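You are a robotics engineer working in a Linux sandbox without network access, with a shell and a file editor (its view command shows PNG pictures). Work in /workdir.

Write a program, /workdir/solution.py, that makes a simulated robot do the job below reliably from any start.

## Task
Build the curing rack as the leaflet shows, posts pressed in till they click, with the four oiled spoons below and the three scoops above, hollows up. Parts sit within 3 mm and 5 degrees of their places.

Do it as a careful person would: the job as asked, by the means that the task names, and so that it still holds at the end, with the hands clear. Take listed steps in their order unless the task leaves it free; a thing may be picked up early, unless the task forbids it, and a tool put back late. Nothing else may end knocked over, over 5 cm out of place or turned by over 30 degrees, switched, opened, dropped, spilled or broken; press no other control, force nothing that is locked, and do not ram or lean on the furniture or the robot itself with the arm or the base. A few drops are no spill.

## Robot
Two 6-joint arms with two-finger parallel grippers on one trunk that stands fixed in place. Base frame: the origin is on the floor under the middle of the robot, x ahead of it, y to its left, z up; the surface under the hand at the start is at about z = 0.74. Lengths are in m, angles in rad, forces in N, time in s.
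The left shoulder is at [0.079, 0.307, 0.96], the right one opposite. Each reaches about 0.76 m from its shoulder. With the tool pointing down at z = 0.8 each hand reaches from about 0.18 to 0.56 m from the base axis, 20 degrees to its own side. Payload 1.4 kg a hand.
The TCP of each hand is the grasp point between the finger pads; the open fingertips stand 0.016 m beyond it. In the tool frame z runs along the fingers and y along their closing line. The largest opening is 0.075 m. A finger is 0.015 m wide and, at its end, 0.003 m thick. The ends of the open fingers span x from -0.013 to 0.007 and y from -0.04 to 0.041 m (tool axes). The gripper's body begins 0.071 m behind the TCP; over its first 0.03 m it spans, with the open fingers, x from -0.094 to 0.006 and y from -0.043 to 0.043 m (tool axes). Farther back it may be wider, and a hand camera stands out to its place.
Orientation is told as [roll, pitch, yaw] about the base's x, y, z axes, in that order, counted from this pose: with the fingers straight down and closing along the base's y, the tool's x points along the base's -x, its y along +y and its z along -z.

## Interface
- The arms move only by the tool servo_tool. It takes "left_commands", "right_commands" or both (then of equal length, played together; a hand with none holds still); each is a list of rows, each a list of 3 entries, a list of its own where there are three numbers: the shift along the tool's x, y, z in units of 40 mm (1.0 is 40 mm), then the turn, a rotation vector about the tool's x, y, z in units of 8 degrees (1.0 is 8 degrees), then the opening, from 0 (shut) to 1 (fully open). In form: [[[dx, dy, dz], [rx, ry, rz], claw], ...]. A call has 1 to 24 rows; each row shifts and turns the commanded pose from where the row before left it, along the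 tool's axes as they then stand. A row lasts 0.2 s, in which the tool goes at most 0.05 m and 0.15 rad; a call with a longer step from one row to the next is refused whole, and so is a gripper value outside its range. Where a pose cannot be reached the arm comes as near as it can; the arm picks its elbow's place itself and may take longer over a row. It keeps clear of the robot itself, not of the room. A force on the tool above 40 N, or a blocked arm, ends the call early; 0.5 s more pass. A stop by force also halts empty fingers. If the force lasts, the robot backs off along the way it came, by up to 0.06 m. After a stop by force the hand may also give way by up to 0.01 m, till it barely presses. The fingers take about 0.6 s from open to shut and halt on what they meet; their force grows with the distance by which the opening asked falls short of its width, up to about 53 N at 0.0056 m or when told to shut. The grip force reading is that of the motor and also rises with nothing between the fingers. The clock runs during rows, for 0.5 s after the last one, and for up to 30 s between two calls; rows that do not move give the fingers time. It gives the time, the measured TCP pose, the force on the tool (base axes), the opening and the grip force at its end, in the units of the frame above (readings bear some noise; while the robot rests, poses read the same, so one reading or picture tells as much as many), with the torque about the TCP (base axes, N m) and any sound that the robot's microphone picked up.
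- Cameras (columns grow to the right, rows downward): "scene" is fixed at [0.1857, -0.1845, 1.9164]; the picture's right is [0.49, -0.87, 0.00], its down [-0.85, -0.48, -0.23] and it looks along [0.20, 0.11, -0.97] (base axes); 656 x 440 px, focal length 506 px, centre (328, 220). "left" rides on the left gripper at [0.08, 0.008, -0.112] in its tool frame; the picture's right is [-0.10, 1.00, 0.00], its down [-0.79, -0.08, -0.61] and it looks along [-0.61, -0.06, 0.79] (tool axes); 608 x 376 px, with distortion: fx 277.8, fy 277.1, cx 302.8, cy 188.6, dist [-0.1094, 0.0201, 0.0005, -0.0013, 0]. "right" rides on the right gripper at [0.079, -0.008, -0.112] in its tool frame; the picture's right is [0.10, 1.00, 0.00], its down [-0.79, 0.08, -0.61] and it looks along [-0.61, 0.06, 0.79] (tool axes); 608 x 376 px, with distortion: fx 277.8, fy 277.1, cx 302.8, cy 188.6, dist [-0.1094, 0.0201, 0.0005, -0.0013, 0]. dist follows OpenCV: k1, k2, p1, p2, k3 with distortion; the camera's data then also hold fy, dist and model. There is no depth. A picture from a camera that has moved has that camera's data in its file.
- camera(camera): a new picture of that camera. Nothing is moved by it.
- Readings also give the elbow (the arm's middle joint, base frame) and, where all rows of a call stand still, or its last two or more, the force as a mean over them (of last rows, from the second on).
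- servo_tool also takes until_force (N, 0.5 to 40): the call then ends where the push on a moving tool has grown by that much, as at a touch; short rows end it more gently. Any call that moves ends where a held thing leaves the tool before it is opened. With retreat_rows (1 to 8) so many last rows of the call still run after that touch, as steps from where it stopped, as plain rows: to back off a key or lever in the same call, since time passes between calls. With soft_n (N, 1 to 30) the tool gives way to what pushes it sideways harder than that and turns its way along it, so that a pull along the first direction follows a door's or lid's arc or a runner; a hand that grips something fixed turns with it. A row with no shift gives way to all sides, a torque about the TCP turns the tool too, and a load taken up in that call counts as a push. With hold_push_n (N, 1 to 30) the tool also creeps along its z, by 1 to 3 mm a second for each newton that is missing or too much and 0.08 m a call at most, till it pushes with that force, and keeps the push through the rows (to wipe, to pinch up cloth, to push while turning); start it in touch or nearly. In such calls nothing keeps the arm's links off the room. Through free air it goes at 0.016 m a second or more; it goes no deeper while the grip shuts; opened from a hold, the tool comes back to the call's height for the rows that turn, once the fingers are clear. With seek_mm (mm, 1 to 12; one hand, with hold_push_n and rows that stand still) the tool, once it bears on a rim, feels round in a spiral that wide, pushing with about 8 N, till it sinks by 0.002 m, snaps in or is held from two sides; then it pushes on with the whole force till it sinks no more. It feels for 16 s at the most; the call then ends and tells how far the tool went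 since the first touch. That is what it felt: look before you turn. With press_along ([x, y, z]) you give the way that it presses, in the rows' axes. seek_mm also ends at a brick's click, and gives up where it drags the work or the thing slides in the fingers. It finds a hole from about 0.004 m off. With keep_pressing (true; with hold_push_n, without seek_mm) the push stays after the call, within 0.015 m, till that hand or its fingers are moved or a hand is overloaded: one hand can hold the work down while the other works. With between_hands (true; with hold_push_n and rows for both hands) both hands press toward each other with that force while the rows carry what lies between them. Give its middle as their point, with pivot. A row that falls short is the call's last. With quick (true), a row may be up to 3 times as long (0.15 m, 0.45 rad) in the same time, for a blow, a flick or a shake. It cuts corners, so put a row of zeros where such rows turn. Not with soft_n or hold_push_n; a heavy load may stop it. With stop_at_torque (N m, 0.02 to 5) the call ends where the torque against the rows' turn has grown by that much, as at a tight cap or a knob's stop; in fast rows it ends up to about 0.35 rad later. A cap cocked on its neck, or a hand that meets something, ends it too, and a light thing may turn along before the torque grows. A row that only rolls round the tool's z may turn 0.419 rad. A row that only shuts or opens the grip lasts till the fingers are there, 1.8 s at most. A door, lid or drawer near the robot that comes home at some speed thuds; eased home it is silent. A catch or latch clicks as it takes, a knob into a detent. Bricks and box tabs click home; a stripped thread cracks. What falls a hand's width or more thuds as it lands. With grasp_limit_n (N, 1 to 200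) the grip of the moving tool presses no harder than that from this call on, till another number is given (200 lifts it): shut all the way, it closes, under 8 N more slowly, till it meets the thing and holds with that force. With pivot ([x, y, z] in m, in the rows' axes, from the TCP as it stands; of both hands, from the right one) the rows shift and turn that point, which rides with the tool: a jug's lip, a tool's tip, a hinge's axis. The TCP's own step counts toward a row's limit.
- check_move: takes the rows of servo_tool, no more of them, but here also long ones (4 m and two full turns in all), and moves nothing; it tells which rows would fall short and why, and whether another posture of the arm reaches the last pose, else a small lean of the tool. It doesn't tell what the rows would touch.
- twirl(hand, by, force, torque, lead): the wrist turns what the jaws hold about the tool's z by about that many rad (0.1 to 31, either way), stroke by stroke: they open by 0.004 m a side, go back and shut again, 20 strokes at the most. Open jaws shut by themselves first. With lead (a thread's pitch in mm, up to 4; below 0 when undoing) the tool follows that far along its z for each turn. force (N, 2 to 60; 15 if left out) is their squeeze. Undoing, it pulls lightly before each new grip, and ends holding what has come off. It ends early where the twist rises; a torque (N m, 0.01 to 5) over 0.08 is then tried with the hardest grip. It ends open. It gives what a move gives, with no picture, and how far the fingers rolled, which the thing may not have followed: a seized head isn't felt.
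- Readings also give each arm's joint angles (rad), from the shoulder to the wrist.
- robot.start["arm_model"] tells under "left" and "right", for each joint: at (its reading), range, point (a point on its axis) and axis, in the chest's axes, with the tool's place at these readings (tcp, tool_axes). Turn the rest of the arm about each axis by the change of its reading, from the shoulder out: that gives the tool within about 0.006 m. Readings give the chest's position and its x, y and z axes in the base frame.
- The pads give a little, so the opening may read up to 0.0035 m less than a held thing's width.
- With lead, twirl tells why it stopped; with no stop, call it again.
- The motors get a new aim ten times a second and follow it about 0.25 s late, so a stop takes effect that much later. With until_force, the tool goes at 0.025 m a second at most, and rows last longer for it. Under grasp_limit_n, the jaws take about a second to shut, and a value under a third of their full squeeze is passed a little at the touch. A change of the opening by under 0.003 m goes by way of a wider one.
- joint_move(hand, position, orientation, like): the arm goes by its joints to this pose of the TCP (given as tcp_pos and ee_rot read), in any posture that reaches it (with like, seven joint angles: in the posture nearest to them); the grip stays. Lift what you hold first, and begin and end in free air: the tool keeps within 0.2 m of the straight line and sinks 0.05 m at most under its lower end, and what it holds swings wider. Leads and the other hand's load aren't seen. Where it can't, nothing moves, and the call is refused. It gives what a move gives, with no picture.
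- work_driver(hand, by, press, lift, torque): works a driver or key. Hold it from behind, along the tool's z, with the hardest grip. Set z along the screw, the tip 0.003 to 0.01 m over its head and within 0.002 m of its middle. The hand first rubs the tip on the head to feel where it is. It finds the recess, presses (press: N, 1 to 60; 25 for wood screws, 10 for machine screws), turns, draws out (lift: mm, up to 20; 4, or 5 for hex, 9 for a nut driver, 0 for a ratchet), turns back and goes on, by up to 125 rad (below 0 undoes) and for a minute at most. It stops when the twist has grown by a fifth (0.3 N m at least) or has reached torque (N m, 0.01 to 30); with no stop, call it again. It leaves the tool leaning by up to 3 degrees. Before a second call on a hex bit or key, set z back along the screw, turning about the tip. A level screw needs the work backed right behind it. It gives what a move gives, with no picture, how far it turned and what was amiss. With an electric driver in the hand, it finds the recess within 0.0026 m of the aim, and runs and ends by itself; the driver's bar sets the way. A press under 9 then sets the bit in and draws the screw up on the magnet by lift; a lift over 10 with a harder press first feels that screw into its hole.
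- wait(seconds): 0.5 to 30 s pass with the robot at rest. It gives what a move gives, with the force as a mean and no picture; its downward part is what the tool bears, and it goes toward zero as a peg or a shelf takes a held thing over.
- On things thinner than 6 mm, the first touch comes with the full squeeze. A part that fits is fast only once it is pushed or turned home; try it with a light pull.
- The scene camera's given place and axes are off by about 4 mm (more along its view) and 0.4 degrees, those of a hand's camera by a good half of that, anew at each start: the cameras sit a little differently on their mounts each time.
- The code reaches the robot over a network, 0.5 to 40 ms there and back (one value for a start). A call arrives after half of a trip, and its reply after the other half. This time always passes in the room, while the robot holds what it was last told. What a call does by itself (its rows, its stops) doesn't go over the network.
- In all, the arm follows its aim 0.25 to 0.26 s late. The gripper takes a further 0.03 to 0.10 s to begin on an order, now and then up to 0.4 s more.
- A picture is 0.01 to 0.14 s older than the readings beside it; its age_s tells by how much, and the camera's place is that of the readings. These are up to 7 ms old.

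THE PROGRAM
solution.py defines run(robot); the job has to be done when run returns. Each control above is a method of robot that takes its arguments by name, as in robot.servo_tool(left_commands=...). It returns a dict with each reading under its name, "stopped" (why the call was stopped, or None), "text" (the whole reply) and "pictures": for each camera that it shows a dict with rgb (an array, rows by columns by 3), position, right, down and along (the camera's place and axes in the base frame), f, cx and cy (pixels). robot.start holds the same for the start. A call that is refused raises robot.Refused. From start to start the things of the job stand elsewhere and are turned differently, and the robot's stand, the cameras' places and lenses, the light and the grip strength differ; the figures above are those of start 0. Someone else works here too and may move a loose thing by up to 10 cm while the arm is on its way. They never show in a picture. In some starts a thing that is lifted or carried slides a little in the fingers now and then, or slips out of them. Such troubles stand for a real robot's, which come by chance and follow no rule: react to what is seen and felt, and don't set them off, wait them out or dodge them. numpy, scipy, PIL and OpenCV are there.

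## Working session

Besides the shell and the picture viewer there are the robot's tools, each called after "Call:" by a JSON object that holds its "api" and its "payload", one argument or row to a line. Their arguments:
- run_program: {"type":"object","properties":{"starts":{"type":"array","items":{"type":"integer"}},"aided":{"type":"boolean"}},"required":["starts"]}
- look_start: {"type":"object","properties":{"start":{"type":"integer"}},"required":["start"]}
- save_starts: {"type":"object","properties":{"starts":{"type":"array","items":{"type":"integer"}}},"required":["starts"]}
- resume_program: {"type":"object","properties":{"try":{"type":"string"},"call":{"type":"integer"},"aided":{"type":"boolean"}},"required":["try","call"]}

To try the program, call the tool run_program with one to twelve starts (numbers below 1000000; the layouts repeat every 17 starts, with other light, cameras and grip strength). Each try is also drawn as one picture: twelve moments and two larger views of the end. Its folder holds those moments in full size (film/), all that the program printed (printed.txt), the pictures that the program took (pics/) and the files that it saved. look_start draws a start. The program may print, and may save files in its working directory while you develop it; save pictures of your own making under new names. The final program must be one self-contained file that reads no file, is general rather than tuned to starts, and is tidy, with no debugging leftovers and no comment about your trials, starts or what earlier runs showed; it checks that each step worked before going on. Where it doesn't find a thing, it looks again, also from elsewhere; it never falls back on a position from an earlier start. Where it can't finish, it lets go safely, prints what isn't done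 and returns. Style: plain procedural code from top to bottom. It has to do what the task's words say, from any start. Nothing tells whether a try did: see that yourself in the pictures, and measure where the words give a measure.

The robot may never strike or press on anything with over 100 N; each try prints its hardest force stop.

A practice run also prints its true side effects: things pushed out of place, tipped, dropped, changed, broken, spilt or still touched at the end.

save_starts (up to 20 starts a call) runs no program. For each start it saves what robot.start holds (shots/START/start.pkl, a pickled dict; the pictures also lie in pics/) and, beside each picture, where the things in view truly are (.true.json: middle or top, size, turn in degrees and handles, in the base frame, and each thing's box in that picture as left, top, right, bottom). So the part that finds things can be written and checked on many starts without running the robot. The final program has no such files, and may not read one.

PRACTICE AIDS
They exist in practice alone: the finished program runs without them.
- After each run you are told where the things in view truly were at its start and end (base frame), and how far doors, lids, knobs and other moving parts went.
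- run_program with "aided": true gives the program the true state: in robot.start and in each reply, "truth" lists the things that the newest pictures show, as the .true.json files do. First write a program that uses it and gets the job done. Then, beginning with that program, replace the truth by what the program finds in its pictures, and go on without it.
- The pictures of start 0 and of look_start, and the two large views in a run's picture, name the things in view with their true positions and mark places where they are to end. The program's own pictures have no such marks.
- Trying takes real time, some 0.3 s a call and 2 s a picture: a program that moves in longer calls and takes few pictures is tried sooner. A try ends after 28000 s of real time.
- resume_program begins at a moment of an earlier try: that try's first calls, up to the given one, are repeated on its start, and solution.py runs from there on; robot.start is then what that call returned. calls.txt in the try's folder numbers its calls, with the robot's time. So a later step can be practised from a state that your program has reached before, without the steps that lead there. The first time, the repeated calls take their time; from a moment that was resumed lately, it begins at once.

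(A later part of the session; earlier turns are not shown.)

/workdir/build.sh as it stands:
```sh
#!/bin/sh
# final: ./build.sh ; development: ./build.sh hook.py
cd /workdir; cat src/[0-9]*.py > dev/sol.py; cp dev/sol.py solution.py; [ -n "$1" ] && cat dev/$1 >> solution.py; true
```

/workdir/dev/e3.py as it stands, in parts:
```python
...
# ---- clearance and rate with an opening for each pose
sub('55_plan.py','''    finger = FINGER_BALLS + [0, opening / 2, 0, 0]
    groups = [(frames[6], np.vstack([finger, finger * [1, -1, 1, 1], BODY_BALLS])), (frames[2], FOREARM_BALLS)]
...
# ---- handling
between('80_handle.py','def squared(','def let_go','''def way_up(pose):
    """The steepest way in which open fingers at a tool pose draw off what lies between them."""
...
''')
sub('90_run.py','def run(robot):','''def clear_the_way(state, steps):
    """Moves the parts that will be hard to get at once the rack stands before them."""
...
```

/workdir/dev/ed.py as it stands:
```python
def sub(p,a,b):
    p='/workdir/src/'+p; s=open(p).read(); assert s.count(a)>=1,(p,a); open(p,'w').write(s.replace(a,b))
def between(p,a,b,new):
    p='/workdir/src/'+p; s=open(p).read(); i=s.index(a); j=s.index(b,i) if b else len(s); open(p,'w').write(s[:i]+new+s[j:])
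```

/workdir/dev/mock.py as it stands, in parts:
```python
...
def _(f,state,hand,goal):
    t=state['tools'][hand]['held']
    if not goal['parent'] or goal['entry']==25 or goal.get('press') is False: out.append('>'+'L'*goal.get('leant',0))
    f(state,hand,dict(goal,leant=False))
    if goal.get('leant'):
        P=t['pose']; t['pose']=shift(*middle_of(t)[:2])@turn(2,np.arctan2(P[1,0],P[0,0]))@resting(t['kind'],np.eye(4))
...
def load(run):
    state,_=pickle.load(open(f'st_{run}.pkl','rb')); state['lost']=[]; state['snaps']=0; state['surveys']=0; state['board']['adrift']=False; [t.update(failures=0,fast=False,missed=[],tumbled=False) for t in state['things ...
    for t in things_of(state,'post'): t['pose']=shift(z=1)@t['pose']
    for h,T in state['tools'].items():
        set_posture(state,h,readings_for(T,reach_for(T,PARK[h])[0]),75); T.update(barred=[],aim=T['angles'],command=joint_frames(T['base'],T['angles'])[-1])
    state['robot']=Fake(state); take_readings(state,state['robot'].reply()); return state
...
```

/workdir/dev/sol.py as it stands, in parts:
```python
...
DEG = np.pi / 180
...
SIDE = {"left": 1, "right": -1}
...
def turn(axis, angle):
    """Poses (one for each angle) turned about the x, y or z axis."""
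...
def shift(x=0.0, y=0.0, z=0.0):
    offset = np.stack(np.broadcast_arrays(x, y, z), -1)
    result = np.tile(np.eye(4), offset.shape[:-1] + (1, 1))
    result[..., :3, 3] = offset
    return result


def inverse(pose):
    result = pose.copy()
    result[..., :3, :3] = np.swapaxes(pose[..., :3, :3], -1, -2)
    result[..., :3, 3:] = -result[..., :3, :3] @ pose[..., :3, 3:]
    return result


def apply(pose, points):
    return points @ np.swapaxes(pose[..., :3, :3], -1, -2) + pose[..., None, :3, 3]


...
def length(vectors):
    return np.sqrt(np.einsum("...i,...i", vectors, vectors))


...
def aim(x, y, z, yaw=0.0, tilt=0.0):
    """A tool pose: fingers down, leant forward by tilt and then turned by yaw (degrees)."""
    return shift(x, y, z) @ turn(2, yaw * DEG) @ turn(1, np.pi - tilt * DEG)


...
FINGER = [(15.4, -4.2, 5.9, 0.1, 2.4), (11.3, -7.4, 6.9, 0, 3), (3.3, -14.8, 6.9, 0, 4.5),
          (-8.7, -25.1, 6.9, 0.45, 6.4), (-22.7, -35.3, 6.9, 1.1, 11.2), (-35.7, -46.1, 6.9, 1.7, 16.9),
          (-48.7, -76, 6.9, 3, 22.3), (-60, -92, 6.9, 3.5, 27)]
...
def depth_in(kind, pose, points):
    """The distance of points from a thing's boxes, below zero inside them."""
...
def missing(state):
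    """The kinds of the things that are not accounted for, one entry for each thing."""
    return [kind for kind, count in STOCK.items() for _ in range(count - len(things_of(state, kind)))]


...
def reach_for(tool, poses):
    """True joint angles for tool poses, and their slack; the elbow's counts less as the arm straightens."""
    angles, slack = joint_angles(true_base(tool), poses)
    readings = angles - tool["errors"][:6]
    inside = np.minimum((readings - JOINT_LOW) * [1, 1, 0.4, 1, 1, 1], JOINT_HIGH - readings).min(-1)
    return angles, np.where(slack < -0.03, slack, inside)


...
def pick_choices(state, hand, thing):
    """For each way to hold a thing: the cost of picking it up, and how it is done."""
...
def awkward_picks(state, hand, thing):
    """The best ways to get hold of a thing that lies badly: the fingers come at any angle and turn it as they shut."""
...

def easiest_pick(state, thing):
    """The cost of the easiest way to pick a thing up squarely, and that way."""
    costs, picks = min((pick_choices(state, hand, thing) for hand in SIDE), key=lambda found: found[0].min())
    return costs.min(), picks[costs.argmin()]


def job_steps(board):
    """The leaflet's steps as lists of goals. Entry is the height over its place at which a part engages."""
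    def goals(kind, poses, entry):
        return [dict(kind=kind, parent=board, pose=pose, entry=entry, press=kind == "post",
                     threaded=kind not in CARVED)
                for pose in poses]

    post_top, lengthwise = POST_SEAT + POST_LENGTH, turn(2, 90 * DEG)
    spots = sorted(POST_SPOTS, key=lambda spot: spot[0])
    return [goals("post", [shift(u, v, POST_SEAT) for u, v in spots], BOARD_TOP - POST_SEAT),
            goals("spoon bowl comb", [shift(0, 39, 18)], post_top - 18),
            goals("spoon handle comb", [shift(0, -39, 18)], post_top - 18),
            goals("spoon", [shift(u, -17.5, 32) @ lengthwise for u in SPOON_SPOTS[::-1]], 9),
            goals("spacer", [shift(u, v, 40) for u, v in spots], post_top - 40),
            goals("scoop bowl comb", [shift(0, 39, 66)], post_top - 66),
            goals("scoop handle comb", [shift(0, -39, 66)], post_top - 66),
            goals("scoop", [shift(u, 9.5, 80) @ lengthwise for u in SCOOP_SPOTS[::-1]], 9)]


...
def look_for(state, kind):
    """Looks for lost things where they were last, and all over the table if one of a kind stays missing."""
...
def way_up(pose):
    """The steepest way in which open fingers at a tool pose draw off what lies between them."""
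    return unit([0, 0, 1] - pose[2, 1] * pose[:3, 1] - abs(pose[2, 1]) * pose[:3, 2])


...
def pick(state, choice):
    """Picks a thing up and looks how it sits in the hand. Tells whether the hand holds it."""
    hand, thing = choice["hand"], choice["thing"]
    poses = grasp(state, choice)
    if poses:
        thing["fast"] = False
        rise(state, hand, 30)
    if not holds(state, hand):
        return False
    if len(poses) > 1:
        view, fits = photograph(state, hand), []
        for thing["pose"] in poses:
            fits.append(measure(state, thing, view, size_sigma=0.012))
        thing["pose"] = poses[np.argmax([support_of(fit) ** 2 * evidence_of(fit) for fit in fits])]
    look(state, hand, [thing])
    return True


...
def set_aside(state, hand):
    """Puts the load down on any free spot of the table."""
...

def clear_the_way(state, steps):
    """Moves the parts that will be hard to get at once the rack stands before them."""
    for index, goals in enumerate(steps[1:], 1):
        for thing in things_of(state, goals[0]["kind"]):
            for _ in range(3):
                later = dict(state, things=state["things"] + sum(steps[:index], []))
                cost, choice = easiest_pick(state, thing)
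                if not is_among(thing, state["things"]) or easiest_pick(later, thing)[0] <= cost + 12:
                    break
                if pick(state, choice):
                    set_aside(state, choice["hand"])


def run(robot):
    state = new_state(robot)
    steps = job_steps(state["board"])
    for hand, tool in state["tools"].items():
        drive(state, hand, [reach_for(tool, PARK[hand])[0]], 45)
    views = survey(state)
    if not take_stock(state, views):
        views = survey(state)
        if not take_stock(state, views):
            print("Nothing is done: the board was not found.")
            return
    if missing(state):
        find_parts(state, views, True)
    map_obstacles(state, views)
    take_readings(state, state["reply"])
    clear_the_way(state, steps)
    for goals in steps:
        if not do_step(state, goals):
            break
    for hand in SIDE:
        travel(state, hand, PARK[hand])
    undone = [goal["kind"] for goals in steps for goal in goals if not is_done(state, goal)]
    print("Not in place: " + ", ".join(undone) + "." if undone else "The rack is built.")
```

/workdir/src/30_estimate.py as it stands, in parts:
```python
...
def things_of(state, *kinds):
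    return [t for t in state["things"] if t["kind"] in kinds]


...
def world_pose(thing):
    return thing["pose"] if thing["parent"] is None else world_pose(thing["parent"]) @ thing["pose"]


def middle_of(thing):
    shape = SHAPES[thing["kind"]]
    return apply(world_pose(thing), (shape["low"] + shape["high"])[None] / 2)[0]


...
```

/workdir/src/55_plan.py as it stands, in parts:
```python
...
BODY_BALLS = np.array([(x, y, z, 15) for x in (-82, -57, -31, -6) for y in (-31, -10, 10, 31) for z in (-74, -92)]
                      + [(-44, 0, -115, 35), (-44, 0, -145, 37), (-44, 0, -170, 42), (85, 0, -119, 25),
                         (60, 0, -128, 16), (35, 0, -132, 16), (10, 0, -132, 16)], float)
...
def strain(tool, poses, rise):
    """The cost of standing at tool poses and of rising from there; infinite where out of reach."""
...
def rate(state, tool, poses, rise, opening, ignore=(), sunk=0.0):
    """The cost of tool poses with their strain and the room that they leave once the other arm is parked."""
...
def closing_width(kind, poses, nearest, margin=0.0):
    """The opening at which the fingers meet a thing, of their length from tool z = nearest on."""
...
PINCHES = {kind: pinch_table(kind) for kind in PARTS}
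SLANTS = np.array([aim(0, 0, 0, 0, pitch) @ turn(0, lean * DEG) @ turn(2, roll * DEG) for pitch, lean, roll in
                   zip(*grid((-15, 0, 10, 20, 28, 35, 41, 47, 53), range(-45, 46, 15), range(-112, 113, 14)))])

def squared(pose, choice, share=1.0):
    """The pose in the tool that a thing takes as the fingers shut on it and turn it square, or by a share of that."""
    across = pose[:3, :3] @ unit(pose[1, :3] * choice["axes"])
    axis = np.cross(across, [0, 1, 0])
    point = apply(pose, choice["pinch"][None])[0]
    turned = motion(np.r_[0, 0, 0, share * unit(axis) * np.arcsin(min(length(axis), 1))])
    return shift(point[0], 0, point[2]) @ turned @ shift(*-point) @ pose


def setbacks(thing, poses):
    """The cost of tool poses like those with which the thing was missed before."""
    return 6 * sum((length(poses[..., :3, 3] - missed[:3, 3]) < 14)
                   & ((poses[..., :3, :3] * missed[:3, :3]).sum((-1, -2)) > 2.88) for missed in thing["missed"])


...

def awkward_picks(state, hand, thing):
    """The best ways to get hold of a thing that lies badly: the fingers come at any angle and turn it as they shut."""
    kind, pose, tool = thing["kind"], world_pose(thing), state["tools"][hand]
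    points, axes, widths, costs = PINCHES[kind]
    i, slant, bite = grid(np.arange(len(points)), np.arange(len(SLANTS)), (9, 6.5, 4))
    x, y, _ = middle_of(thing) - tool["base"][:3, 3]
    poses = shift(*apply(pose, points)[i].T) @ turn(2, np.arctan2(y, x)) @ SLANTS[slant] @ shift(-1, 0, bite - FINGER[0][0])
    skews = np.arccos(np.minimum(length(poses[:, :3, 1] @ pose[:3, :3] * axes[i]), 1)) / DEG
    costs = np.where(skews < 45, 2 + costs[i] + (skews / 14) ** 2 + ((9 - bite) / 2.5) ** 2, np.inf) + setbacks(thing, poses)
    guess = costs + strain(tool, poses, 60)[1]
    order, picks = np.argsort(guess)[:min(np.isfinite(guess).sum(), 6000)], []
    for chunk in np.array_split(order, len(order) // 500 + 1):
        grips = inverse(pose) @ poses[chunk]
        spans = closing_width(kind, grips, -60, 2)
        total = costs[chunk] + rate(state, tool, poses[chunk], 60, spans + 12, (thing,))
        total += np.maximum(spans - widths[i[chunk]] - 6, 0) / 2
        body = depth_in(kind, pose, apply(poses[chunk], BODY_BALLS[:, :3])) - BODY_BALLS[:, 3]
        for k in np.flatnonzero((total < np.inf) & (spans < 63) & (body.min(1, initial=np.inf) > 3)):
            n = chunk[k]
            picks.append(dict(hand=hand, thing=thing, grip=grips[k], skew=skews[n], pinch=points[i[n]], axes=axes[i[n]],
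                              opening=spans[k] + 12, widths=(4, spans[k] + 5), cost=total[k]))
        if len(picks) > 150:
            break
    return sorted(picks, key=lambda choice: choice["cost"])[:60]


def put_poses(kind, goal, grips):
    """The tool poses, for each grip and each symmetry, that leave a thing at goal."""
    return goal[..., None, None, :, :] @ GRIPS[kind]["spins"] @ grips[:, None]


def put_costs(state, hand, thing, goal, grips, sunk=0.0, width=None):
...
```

```bash
cd /workdir/dev; sed -i "s/if not goal\['parent'\] or goal\['entry'\]==25 or goal.get('press') is False:/if not goal['parent'] or goal['entry']==25 or (goal['kind']=='post' and not goal['press']):/" mock.py; cat > t1.py <<'EOF'
from mock import *
np.set_printoptions(precision=2,suppress=True,linewidth=200)
state=load(sys.argv[1])
for t in things_of(state,'scoop'):
    P=world_pose(t); print('scoop',middle_of(t),'x',P[:3,0],'z',P[:3,2],'easiest',sol.easiest_pick(state,t)[0])
    for h in SIDE:
        T=state['tools'][h]
        f=sol.awkward_picks(state,h,t)
        for c in f[:3]+f[10:60:25]:
            G=P@c['grip']; a,s=reach_for(T,G)
            print('  ',h,'cost %.1f skew %.0f'%(c['cost'],c['skew']),c['pinch'],c['axes'],'open %.0f'%c['opening'],'tilt %.0f roll %.0f'%(np.arccos(-G[2,2])/DEG,np.arcsin(G[2,1])/DEG),'tipz %.1f'%apply(G,np.array([[0,0,15.4]]))[0,2],a,'%.2f'%s, 'pre %.2f'%reach_for(T,shift(*40*sol.way_up(G))@G)[1])
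EOF
for r in 007_start50 006_start42 006_start40; do python t1.py $r; done
```

```text
scoop [616.77 155.15  14.46] x [-0.1   0.99  0.06] z [-0.67 -0.11  0.74] easiest inf
   left cost 5.9 skew 7 [30.  0. 17.] [1. 1. 0.] open 71 tilt 20 roll -16 tipz 13.1 [-0.13  1.15  0.95  0.71  0.05 -0.86] 0.20 pre 0.22
   left cost 6.1 skew 9 [30.  0. 17.] [1. 1. 0.] open 70 tilt 31 roll -15 tipz 14.2 [-0.22  0.99  1.3   0.36 -0.24 -0.94] 0.34 pre 0.36
   left cost 6.2 skew 13 [30.  0. 17.] [1. 1. 0.] open 67 tilt 20 roll -19 tipz 13.1 [-0.12  1.11  1.04  0.65  0.05 -1.1 ] 0.23 pre 0.26
   left cost 7.0 skew 17 [30.  0. 17.] [1. 1. 0.] open 61 tilt 20 roll -20 tipz 13.0 [-0.11  1.07  1.13  0.6   0.05 -1.33] 0.27 pre 0.30
   left cost 7.8 skew 21 [30.  0. 17.] [1. 1. 0.] open 60 tilt 20 roll -20 tipz 12.9 [-0.11  1.04  1.22  0.55  0.05 -1.58] 0.31 pre 0.34
scoop [728.16 237.61   9.99] x [ 0.25 -0.97  0.01] z [0.01 0.01 1.  ] easiest inf
   left cost 19.1 skew 11 [30.  0. 17.] [1. 1. 0.] open 69 tilt 47 roll 10 tipz 15.2 [-0.16  1.39  0.62  0.32 -0.04  0.2 ] 0.07 pre 0.10
scoop [646.83 411.17  14.23] x [-0.12  0.99 -0.1 ] z [-0.01  0.1   0.99] easiest inf
   left cost 5.9 skew 0 [30.  0. 17.] [1. 1. 0.] open 69 tilt 38 roll -5 tipz 11.7 [ 0.2   1.12  1.09  0.33 -0.25 -0.48] 0.25 pre 0.25
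   left cost 6.2 skew 3 [30.  0. 17.] [1. 1. 0.] open 69 tilt 43 roll -8 tipz 12.3 [ 0.2   1.05  1.29  0.09 -0.25 -0.48] 0.33 pre 0.34
   left cost 6.2 skew 1 [30.  0. 17.] [1. 1. 0.] open 63 tilt 45 roll -5 tipz 12.5 [ 0.14  1.15  1.08  0.34 -0.55 -0.78] 0.25 pre 0.25
   left cost 6.8 skew 9 [30.  0. 17.] [1. 1. 0.] open 68 tilt 45 roll 5 tipz 12.5 [0.36 1.2  0.96 0.48 0.62 0.91] 0.20 pre 0.21
   left cost 8.0 skew 12 [30.  0. 17.] [1. 1. 0.] open 62 tilt 45 roll -14 tipz 14.2 [ 0.14  1.1   1.17  0.29 -0.55 -1.02] 0.29 pre 0.32
scoop [530.41 309.47  23.36] x [ 1.   -0.01 -0.  ] z [ 0.   -0.01  1.  ] easiest 0.8316211865385835
   left cost 2.3 skew 2 [-13.    0.    8.5] [0. 1. 0.] open 34 tilt 20 roll 0 tipz 13.8 [ 0.03  0.8   1.59  0.41 -0.    0.01] 0.46 pre 0.44
   left cost 2.3 skew 2 [-22.   0.   7.] [0. 1. 0.] open 30 tilt 10 roll 0 tipz 11.8 [ 0.03  0.91  1.36  0.7  -0.    0.01] 0.36 pre 0.34
   left cost 2.5 skew 2 [-22.   0.   7.] [0. 1. 0.] open 30 tilt 20 roll 0 tipz 12.3 [ 0.03  0.77  1.64  0.38 -0.    0.01] 0.48 pre 0.46
   left cost 3.1 skew 2 [-13.    0.    8.5] [0. 1. 0.] open 34 tilt 10 roll 0 tipz 15.7 [ 0.03  0.94  1.29  0.74 -0.    0.01] 0.34 pre 0.32
   left cost 4.0 skew 15 [-22.   0.   7.] [0. 1. 0.] open 31 tilt 31 roll 13 tipz 13.3 [-0.08  0.72  1.81  0.16 -0.31 -0.09] 0.54 pre 0.53
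scoop [580.67 436.39  17.07] x [-0.06 -1.    0.06] z [ 0.77 -0.    0.64] easiest inf
   left cost 7.0 skew 3 [30.  0. 17.] [1. 1. 0.] open 66 tilt 40 roll 26 tipz 19.2 [ 0.03  1.13  1.03  0.62 -0.62 -0.24] 0.23 pre 0.20
   left cost 7.4 skew 17 [30.  0. 17.] [1. 1. 0.] open 69 tilt 40 roll 18 tipz 17.3 [ 0.05  1.1   1.09  0.59 -0.61 -0.46] 0.26 pre 0.22
   left cost 7.7 skew 3 [30.  0. 17.] [1. 1. 0.] open 73 tilt 43 roll 20 tipz 19.5 [ 0.08  0.89  1.58  0.01 -0.38  0.1 ] 0.45 pre 0.45
   left cost 8.7 skew 13 [30.  0. 17.] [1. 1. 0.] open 68 tilt 36 roll 22 tipz 16.8 [ 0.06  1.28  0.7   0.93 -0.58 -0.47] 0.10 pre 0.02
   left cost 11.6 skew 11 [30.  0. 17.] [1. 1. 0.] open 74 tilt 43 roll 11 tipz 21.4 [ 0.1   0.86  1.6   0.   -0.37 -0.13] 0.46 pre 0.46
scoop [560.73 591.05   9.92] x [ 0.36 -0.93  0.  ] z [0.01 0.01 1.  ] easiest inf
   left cost 5.9 skew 2 [30.  0. 17.] [1. 1. 0.] open 68 tilt 31 roll -1 tipz 9.9 [ 0.43  1.16  0.94  0.58 -0.31 -0.58] 0.20 pre 0.18
   left cost 6.0 skew 5 [30.  0. 17.] [1. 1. 0.] open 69 tilt 38 roll -5 tipz 10.5 [ 0.42  1.05  1.22  0.29 -0.33 -0.58] 0.31 pre 0.31
   left cost 6.1 skew 9 [30.  0. 17.] [1. 1. 0.] open 66 tilt 31 roll -8 tipz 9.8 [ 0.44  1.12  1.02  0.53 -0.31 -0.81] 0.23 pre 0.24
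   left cost 7.4 skew 1 [30.  0. 17.] [1. 1. 0.] open 63 tilt 49 roll 1 tipz 13.5 [ 0.33  1.06  1.26  0.2  -0.65 -0.67] 0.33 pre 0.32
   left cost 10.3 skew 6 [30.  0. 17.] [1. 1. 0.] open 70 tilt 31 roll 6 tipz 14.1 [ 0.41  1.18  0.89  0.62 -0.32 -0.35] 0.18 pre 0.15
scoop [686.79 473.17  11.33] x [-0.48 -0.88  0.03] z [0.05 0.01 1.  ] easiest inf
   left cost 6.2 skew 0 [30.  0. 17.] [1. 1. 0.] open 66 tilt 41 roll -0 tipz 13.0 [ 0.23  1.21  0.94  0.29 -0.03 -0.03] 0.20 pre 0.18
   left cost 6.6 skew 9 [30.  0. 17.] [1. 1. 0.] open 71 tilt 41 roll 9 tipz 13.0 [ 0.21  1.21  0.95  0.28 -0.04  0.2 ] 0.20 pre 0.21
   left cost 6.7 skew 10 [30.  0. 17.] [1. 1. 0.] open 65 tilt 41 roll -9 tipz 13.0 [ 0.25  1.2   0.96  0.28 -0.01 -0.26] 0.20 pre 0.21
   left cost 10.1 skew 0 [30.  0. 17.] [1. 1. 0.] open 64 tilt 41 roll -0 tipz 16.8 [ 0.23  1.19  0.98  0.28 -0.03 -0.03] 0.21 pre 0.20
   left cost 16.1 skew 20 [30.  0. 17.] [1. 1. 0.] open 62 tilt 43 roll 20 tipz 15.0 [ 0.13  1.28  0.82  0.38 -0.35  0.13] 0.15 pre 0.16
scoop [596.33 364.75  23.41] x [ 1.   -0.07 -0.  ] z [ 0. -0.  1.] easiest 0.8416784542303487
   left cost 2.4 skew 5 [-13.    0.    8.5] [0. 1. 0.] open 34 tilt 20 roll 5 tipz 13.8 [ 0.1   1.06  1.1   0.65 -0.    0.23] 0.26 pre 0.25
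   left cost 2.6 skew 5 [-22.   0.   7.] [0. 1. 0.] open 31 tilt 20 roll 5 tipz 12.3 [ 0.11  1.02  1.18  0.6  -0.    0.23] 0.29 pre 0.28
   left cost 2.8 skew 7 [-13.    0.    8.5] [0. 1. 0.] open 30 tilt 28 roll 7 tipz 14.4 [ 0.1   0.93  1.38  0.35 -0.01  0.23] 0.37 pre 0.37
   left cost 3.4 skew 10 [-13.    0.    8.5] [0. 1. 0.] open 33 tilt 38 roll -4 tipz 15.4 [0.2  0.88 1.55 0.13 0.31 0.31] 0.44 pre 0.43
   left cost 4.2 skew 11 [-13.    0.    8.5] [0. 1. 0.] open 31 tilt 31 roll -6 tipz 16.9 [0.2  0.94 1.36 0.38 0.3  0.31] 0.37 pre 0.35
scoop [584.12 473.09  18.29] x [ 0.24 -0.96 -0.15] z [ 0.4  -0.04  0.92] easiest inf
   left cost 6.2 skew 10 [30.  0. 17.] [1. 1. 0.] open 65 tilt 25 roll 3 tipz 12.6 [0.29 1.14 0.96 0.7  0.25 0.7 ] 0.21 pre 0.19
   left cost 6.4 skew 3 [30.  0. 17.] [1. 1. 0.] open 64 tilt 36 roll -7 tipz 13.6 [0.37 1.19 0.9  0.75 0.54 0.79] 0.18 pre 0.14
   left cost 6.4 skew 9 [30.  0. 17.] [1. 1. 0.] open 63 tilt 40 roll -1 tipz 14.1 [0.38 1.05 1.22 0.43 0.55 0.79] 0.31 pre 0.29
   left cost 7.8 skew 5 [-45.   0.   6.] [0. 0. 1.] open 26 tilt 65 roll -64 tipz 17.4 [ 0.7   1.34  1.04  0.24  1.04 -0.75] 0.24 pre 0.27
   left cost 9.0 skew 14 [30.  0. 17.] [1. 1. 0.] open 63 tilt 45 roll 5 tipz 16.5 [0.38 0.96 1.43 0.18 0.56 0.8 ] 0.39 pre 0.39
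```

```bash
cd /workdir/dev; cat > e4.py <<'EOF'
from ed import *
between('55_plan.py','SLANTS = ','\n\ndef squared','')
between('55_plan.py','def awkward_picks(','def put_poses','''def awkward_picks(state, hand, thing):
    """The best ways to get hold of a thing that lies badly: the fingers come at any angle and turn it as they shut."""
    kind, pose, tool, random = thing["kind"], world_pose(thing), state["tools"][hand], state["random"]
    x, y, _ = middle_of(thing) - tool["base"][:3, 3]
    picks = []
    for attempt in range(10):
        points, axes, widths, costs = [column[:, None].repeat(2000, 1).reshape((-1,) + column.shape[1:])
                                       for column in PINCHES[kind]]
        pitch, lean, roll, bite = random.uniform([-15, -50, -115, 4], [58, 50, 115, 10], (len(costs), 4)).T
        poses = aim(*apply(pose, points).T, np.arctan2(y, x) / DEG, pitch) @ turn(0, lean * DEG) @ turn(2, roll * DEG)
        poses = poses @ shift(-1, 0, bite - FINGER[0][0])
        skews = np.arccos(np.minimum(length(poses[:, :3, 1] @ pose[:3, :3] * axes), 1)) / DEG
        costs = np.where(skews < 45, 2 + costs + (skews / 14) ** 2 + ((10 - bite) / 3) ** 2, np.inf) + setbacks(thing, poses)
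        guess = costs + strain(tool, poses, 60)[1] + random.uniform(0, 3 * attempt, len(costs))
        best = np.argsort(guess)[:min(np.isfinite(guess).sum(), 500)]
        if not len(best):
            continue
        grips = inverse(pose) @ poses[best]
        spans = closing_width(kind, grips, -60, 2)
        total = costs[best] + rate(state, tool, poses[best], 60, spans + 12, (thing,))
        total += np.maximum(spans - widths[best] - 3, 0) / 2
        body = depth_in(kind, pose, apply(poses[best], BODY_BALLS[:, :3])) - BODY_BALLS[:, 3]
        for k in np.flatnonzero((total < np.inf) & (spans < 63) & (body.min(1) > 3)):
            picks.append(dict(hand=hand, thing=thing, grip=grips[k], skew=skews[best[k]], pinch=points[best[k]],
                              axes=axes[best[k]], opening=spans[k] + 12, widths=(4, spans[k] + 5), cost=total[k]))
        if len(picks) > 200:
            break
    return sorted(picks, key=lambda choice: choice["cost"])[:60]


''')
EOF
python e4.py; cd ..; ./build.sh; cd dev; time python t1.py 007_start50; (timeout 550 python mock.py 007_start50 006_start35 006_start37 006_start38 006_start41 2>&1 | tail -12 > /tmp/a.txt &  timeout 550 python mock.py 007_start43 007_start44 007_start46 007_start47 007_start48 2>&1 | tail -12 > /tmp/b.txt; wait); cat /tmp/a.txt /tmp/b.txt
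```

```text
scoop [616.77 155.15  14.46] x [-0.1   0.99  0.06] z [-0.67 -0.11  0.74] easiest inf
   left cost 5.9 skew 7 [30.  0. 17.] [1. 1. 0.] open 67 tilt 28 roll -19 tipz 13.7 [-0.17  1.    1.28  0.39 -0.11 -0.96] 0.33 pre 0.36
   left cost 6.2 skew 10 [30.  0. 17.] [1. 1. 0.] open 68 tilt 27 roll 18 tipz 13.4 [-0.3   1.14  0.98  0.61 -0.21  0.34] 0.21 pre 0.22
   left cost 6.2 skew 11 [30.  0. 17.] [1. 1. 0.] open 67 tilt 26 roll -19 tipz 13.6 [-0.17  1.02  1.23  0.47 -0.11 -1.08] 0.31 pre 0.34
   left cost 6.8 skew 8 [30.  0. 17.] [1. 1. 0.] open 65 tilt 30 roll 23 tipz 15.6 [-0.32  1.09  1.1   0.5  -0.26  0.4 ] 0.26 pre 0.27
   left cost 7.7 skew 19 [30.  0. 17.] [1. 1. 0.] open 61 tilt 26 roll -22 tipz 14.1 [-0.21  0.99  1.28  0.5  -0.27 -1.6 ] 0.33 pre 0.36
scoop [728.16 237.61   9.99] x [ 0.25 -0.97  0.01] z [0.01 0.01 1.  ] easiest inf
   left cost 13.1 skew 6 [30.  0. 17.] [1. 1. 0.] open 70 tilt 49 roll 5 tipz 13.6 [-0.12  1.35  0.73  0.2   0.08  0.18] 0.11 pre 0.13
   left cost 13.5 skew 6 [30.  0. 17.] [1. 1. 0.] open 69 tilt 49 roll 5 tipz 13.6 [-0.12  1.35  0.73  0.2   0.09  0.2 ] 0.11 pre 0.13
   left cost 14.1 skew 4 [30.  0. 17.] [1. 1. 0.] open 75 tilt 53 roll 3 tipz 13.0 [-0.12  1.31  0.86  0.05  0.07  0.12] 0.17 pre 0.17
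   left cost 16.4 skew 14 [30.  0. 17.] [1. 1. 0.] open 69 tilt 52 roll 13 tipz 14.4 [-0.19  1.34  0.8   0.12 -0.17  0.15] 0.14 pre 0.17
scoop [646.83 411.17  14.23] x [-0.12  0.99 -0.1 ] z [-0.01  0.1   0.99] easiest inf
   left cost 6.1 skew 4 [30.  0. 17.] [1. 1. 0.] open 65 tilt 33 roll -8 tipz 10.4 [ 0.22  1.19  0.93  0.5  -0.24 -0.65] 0.19 pre 0.20
   left cost 6.2 skew 5 [30.  0. 17.] [1. 1. 0.] open 64 tilt 38 roll -9 tipz 11.8 [ 0.2   1.11  1.11  0.32 -0.31 -0.67] 0.26 pre 0.28
   left cost 6.2 skew 7 [30.  0. 17.] [1. 1. 0.] open 69 tilt 36 roll -11 tipz 10.7 [ 0.25  1.12  1.09  0.32 -0.08 -0.47] 0.26 pre 0.27
   left cost 6.7 skew 9 [30.  0. 17.] [1. 1. 0.] open 65 tilt 32 roll -13 tipz 11.9 [ 0.26  1.16  0.97  0.46 -0.07 -0.56] 0.21 pre 0.23
   left cost 7.6 skew 3 [30.  0. 17.] [1. 1. 0.] open 63 tilt 44 roll -0 tipz 13.9 [ 0.12  1.2   0.93  0.49 -0.58 -0.78] 0.19 pre 0.18
50 48s sim 735s [] | pos:r6 pos:r3 pos:r1 pos:r0 spo:r2 spo:r0 spo:l5 spo:l1 spo:l1 spo:l1 spa:l1 spa:l0 spa:r0 spa:r0 sco:r1 sco:r0 sco:l25s0b > sco:r2 sco:l31s5b > sco:l7s2b sco:l2 OK
35 45s sim 735s [] | pos:r8 pos:r4 pos:r0 pos:r0 spo:r2 spo:r0 spo:l14 > spo:r1 spo:l1 spo:l1 spo:l1 spa:l0 spa:l0 spa:r0 spa:r0 sco:r1 sco:r0 sco:l24s2b > sco:r2 sco:l9s1b sco:l1 OK
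37 37s sim 658s [] | pos:r4 pos:r2 pos:r0 pos:r0 spo:r1 spo:r0 spo:l2 spo:l1 spo:l1 spo:l1 spa:l0 spa:l0 spa:r0 spa:r0 sco:r1 sco:r0 sco:l1 sco:l2 sco:l1 OK
38 47s sim 801s [] | pos:r7 pos:r2 pos:r1 pos:r0 spo:r3 spo:r0 spo:l15 > spo:r1 spo:l2 spo:l1 spo:l1 spa:l1 spa:l0 spa:r1 spa:r0 sco:r3 sco:r0 sco:l14 > sco:r2 sco:l18 > sco:r2 sco:l24s2b > sco:l2 OK
41 44s sim 778s [] | pos:l2 pos:l2 pos:l4 pos:r3 spo:l0 spo:l1 spo:l15 > spo:l1 spo:l5 spo:l1 spo:l1 spa:l0 spa:l0 spa:l3 spa:r2 sco:r12 > sco:l0 sco:l0 sco:l15 > sco:l4 sco:l3 sco:l2 OK
43 42s sim 665s [] | pos:r3 pos:r1 pos:r0 pos:r0 spo:r7 spo:r0 spo:l1 spo:l1 spo:l1 spo:l1 spa:l0 spa:r1 spa:r0 spa:r1 sco:r1 sco:r5s6 sco:l3 sco:l3 sco:l1 OK
44 42s sim 699s [] | pos:l13 pos:r8 pos:r1 pos:r0 spo:l3 spo:r9s9 spo:l2 spo:l1 spo:l1 spo:l1 spa:l0 spa:l0 spa:r2 spa:r0 sco:r3 sco:r1 sco:l2 sco:l1 sco:l1 OK
46 47s sim 775s [] | pos:r12 pos:r4 pos:r1 pos:r0 spo:r6 spo:r1 spo:l5 spo:l2 spo:l1 spo:l2 spa:l2 spa:l0 spa:r2 spa:r0 sco:r5 sco:r1 sco:l21 > sco:r2 sco:l25s7b > sco:l18 > sco:r2 sco:l2 OK
47 50s sim 754s [] | pos:r11 pos:r4 pos:r1 pos:r0 spo:l6 spo:r2 spo:l3 spo:l1 spo:l1 spo:l1 spa:l0 spa:l0 spa:r1 spa:r0 sco:r4 sco:r1 sco:l25s18b !pick sco:l25s6b > sco:l1 sco:r3 sco:l1 OK
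48 43s sim 702s [] | pos:r8 pos:r4 pos:r0 pos:r0 spo:r3 spo:r0 spo:r1 spo:l1 spo:l1 spo:l15 > spo:l1 spa:l0 spa:l0 spa:r1 spa:l1 sco:r1 sco:r0 sco:l16s11b sco:l4 sco:l2 OK
real	0m12.701s
user	0m12.457s
sys	0m0.240s
```

```bash
cd /workdir/runs; for d in 015*; do echo $d $(tail -1 $d/printed.txt) $(tail -1 $d/trace.txt | cut -c1-14) $(stat -c %y $d/printed.txt | cut -c12-19) $(stat -c %y $d/lk/$(ls $d/lk | sort -n | head -1) | cut -c12-19); done; du -sh /workdir/runs; df -h /workdir | tail -1; free -m
```

```text
015_start53 cpu 139 calls 375 looks 80 03:23:27 03:08:33
015_start55 cpu 408 calls 1168 looks 285 [1168 1842s] 03:56:07 03:08:12
015_start56 cpu 268 calls 710 looks 179 03:38:45 03:08:33
015_start57 cpu 314 calls 952 looks 224 [952 1497s] 03:46:19 03:08:31
015_start58 cpu 87 calls 156 looks 25 03:13:22 03:08:15
015_start63 cpu 298 calls 1757 looks 391 04:11:43 03:08:11
015_start64 cpu 142 calls 350 looks 72 03:22:01 03:08:00
015_start66 cpu 328 calls 877 looks 221 [877 1434s] 03:45:35 03:08:29
6.6G	/workdir/runs
/dev/vda        252G  8.2G   73G  11% /
               total        used        free      shared  buff/cache   available
Mem:            3987         366        3505          13         352        3620
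Swap:              0           0           0
```

```bash
cd /workdir/dev; cat > e5.py <<'EOF'
from ed import *
between('90_run.py','def clear_the_way(','def run(','''def clear_the_way(state, steps):
    """Moves the parts that will be hard to get at once the rack stands before them."""
    for index in range(1, len(steps)):
        kind = steps[index][0]["kind"]
        for _ in range(5):
            if state["lost"] or kind in missing(state):
                look_for(state, kind)
            later = dict(state, things=state["things"] + sum(steps[:index], []))
            picks = [easiest_pick(state, thing) for thing in things_of(state, kind)]
            urgent = [choice for choice in picks if choice and (easiest_pick(later, choice["thing"]) or NO_WAY)["cost"] > choice["cost"] + 12]
            if not urgent:
                break
            if pick(state, urgent[0]):
                set_aside(state, urgent[0]["hand"])


''')
sub('90_run.py','''            urgent = [choice for choice in picks if choice and (easiest_pick(later, choice["thing"]) or NO_WAY)["cost"] > choice["cost"] + 12]
''','''            urgent = [choice for cost, choice in picks if choice and easiest_pick(later, choice["thing"])[0] > cost + 15]
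''')
between('55_plan.py','def easiest_pick(','def job_steps','''def easiest_pick(state, thing):
    """The cost of the easiest way to pick a thing up, and that way; None if there is none."""
    ways = [way for hand in SIDE for way in zip(*pick_choices(state, hand, thing))]
    if min(cost for cost, _ in ways) > 10:
        ways += [(choice["cost"], choice) for hand in SIDE for choice in awkward_picks(state, hand, thing)]
    return min(ways, key=lambda way: way[0])


''')
sub('80_handle.py','''        for thing["pose"] in poses:
            fits''','''        for pose in poses:
            thing["pose"] = pose
            fits''')
EOF
python e5.py; cd ..; ./build.sh hook.py; cd dev;  (/usr/bin/time -v timeout 550 python mock.py 006_start34 007_start50 2>&1 | grep -E 'sim|Maximum|Error|line' > /tmp/a.txt &  timeout 550 python mock.py 007_start45 007_start47 2>&1 | tail -12 > /tmp/b.txt; wait); cat /tmp/a.txt /tmp/b.txt; python -m pyflakes sol.py 2>/dev/null | head
```

```text
bash: line 278: /usr/bin/time: No such file or directory
45 55s sim 700s [] | pos:r13 pos:r7 pos:r1 pos:r0 spo:l3 spo:r2 spo:l5 spo:l2 spo:l1 spo:l1 spa:l0 spa:l5 spa:r5s5 spa:r0 sco:l2 sco:r1 sco:l8s8 sco:l2 sco:l1 OK
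47 50s sim 728s [] | pos:r11 pos:r4 pos:r1 pos:r0 spo:l6 spo:r2 spo:l3 spo:l1 spo:l1 spo:l1 spa:l0 spa:l0 spa:r1 spa:r0 sco:r4 sco:r1 sco:l25s8b > sco:l1 sco:l1 sco:l3 OK
```

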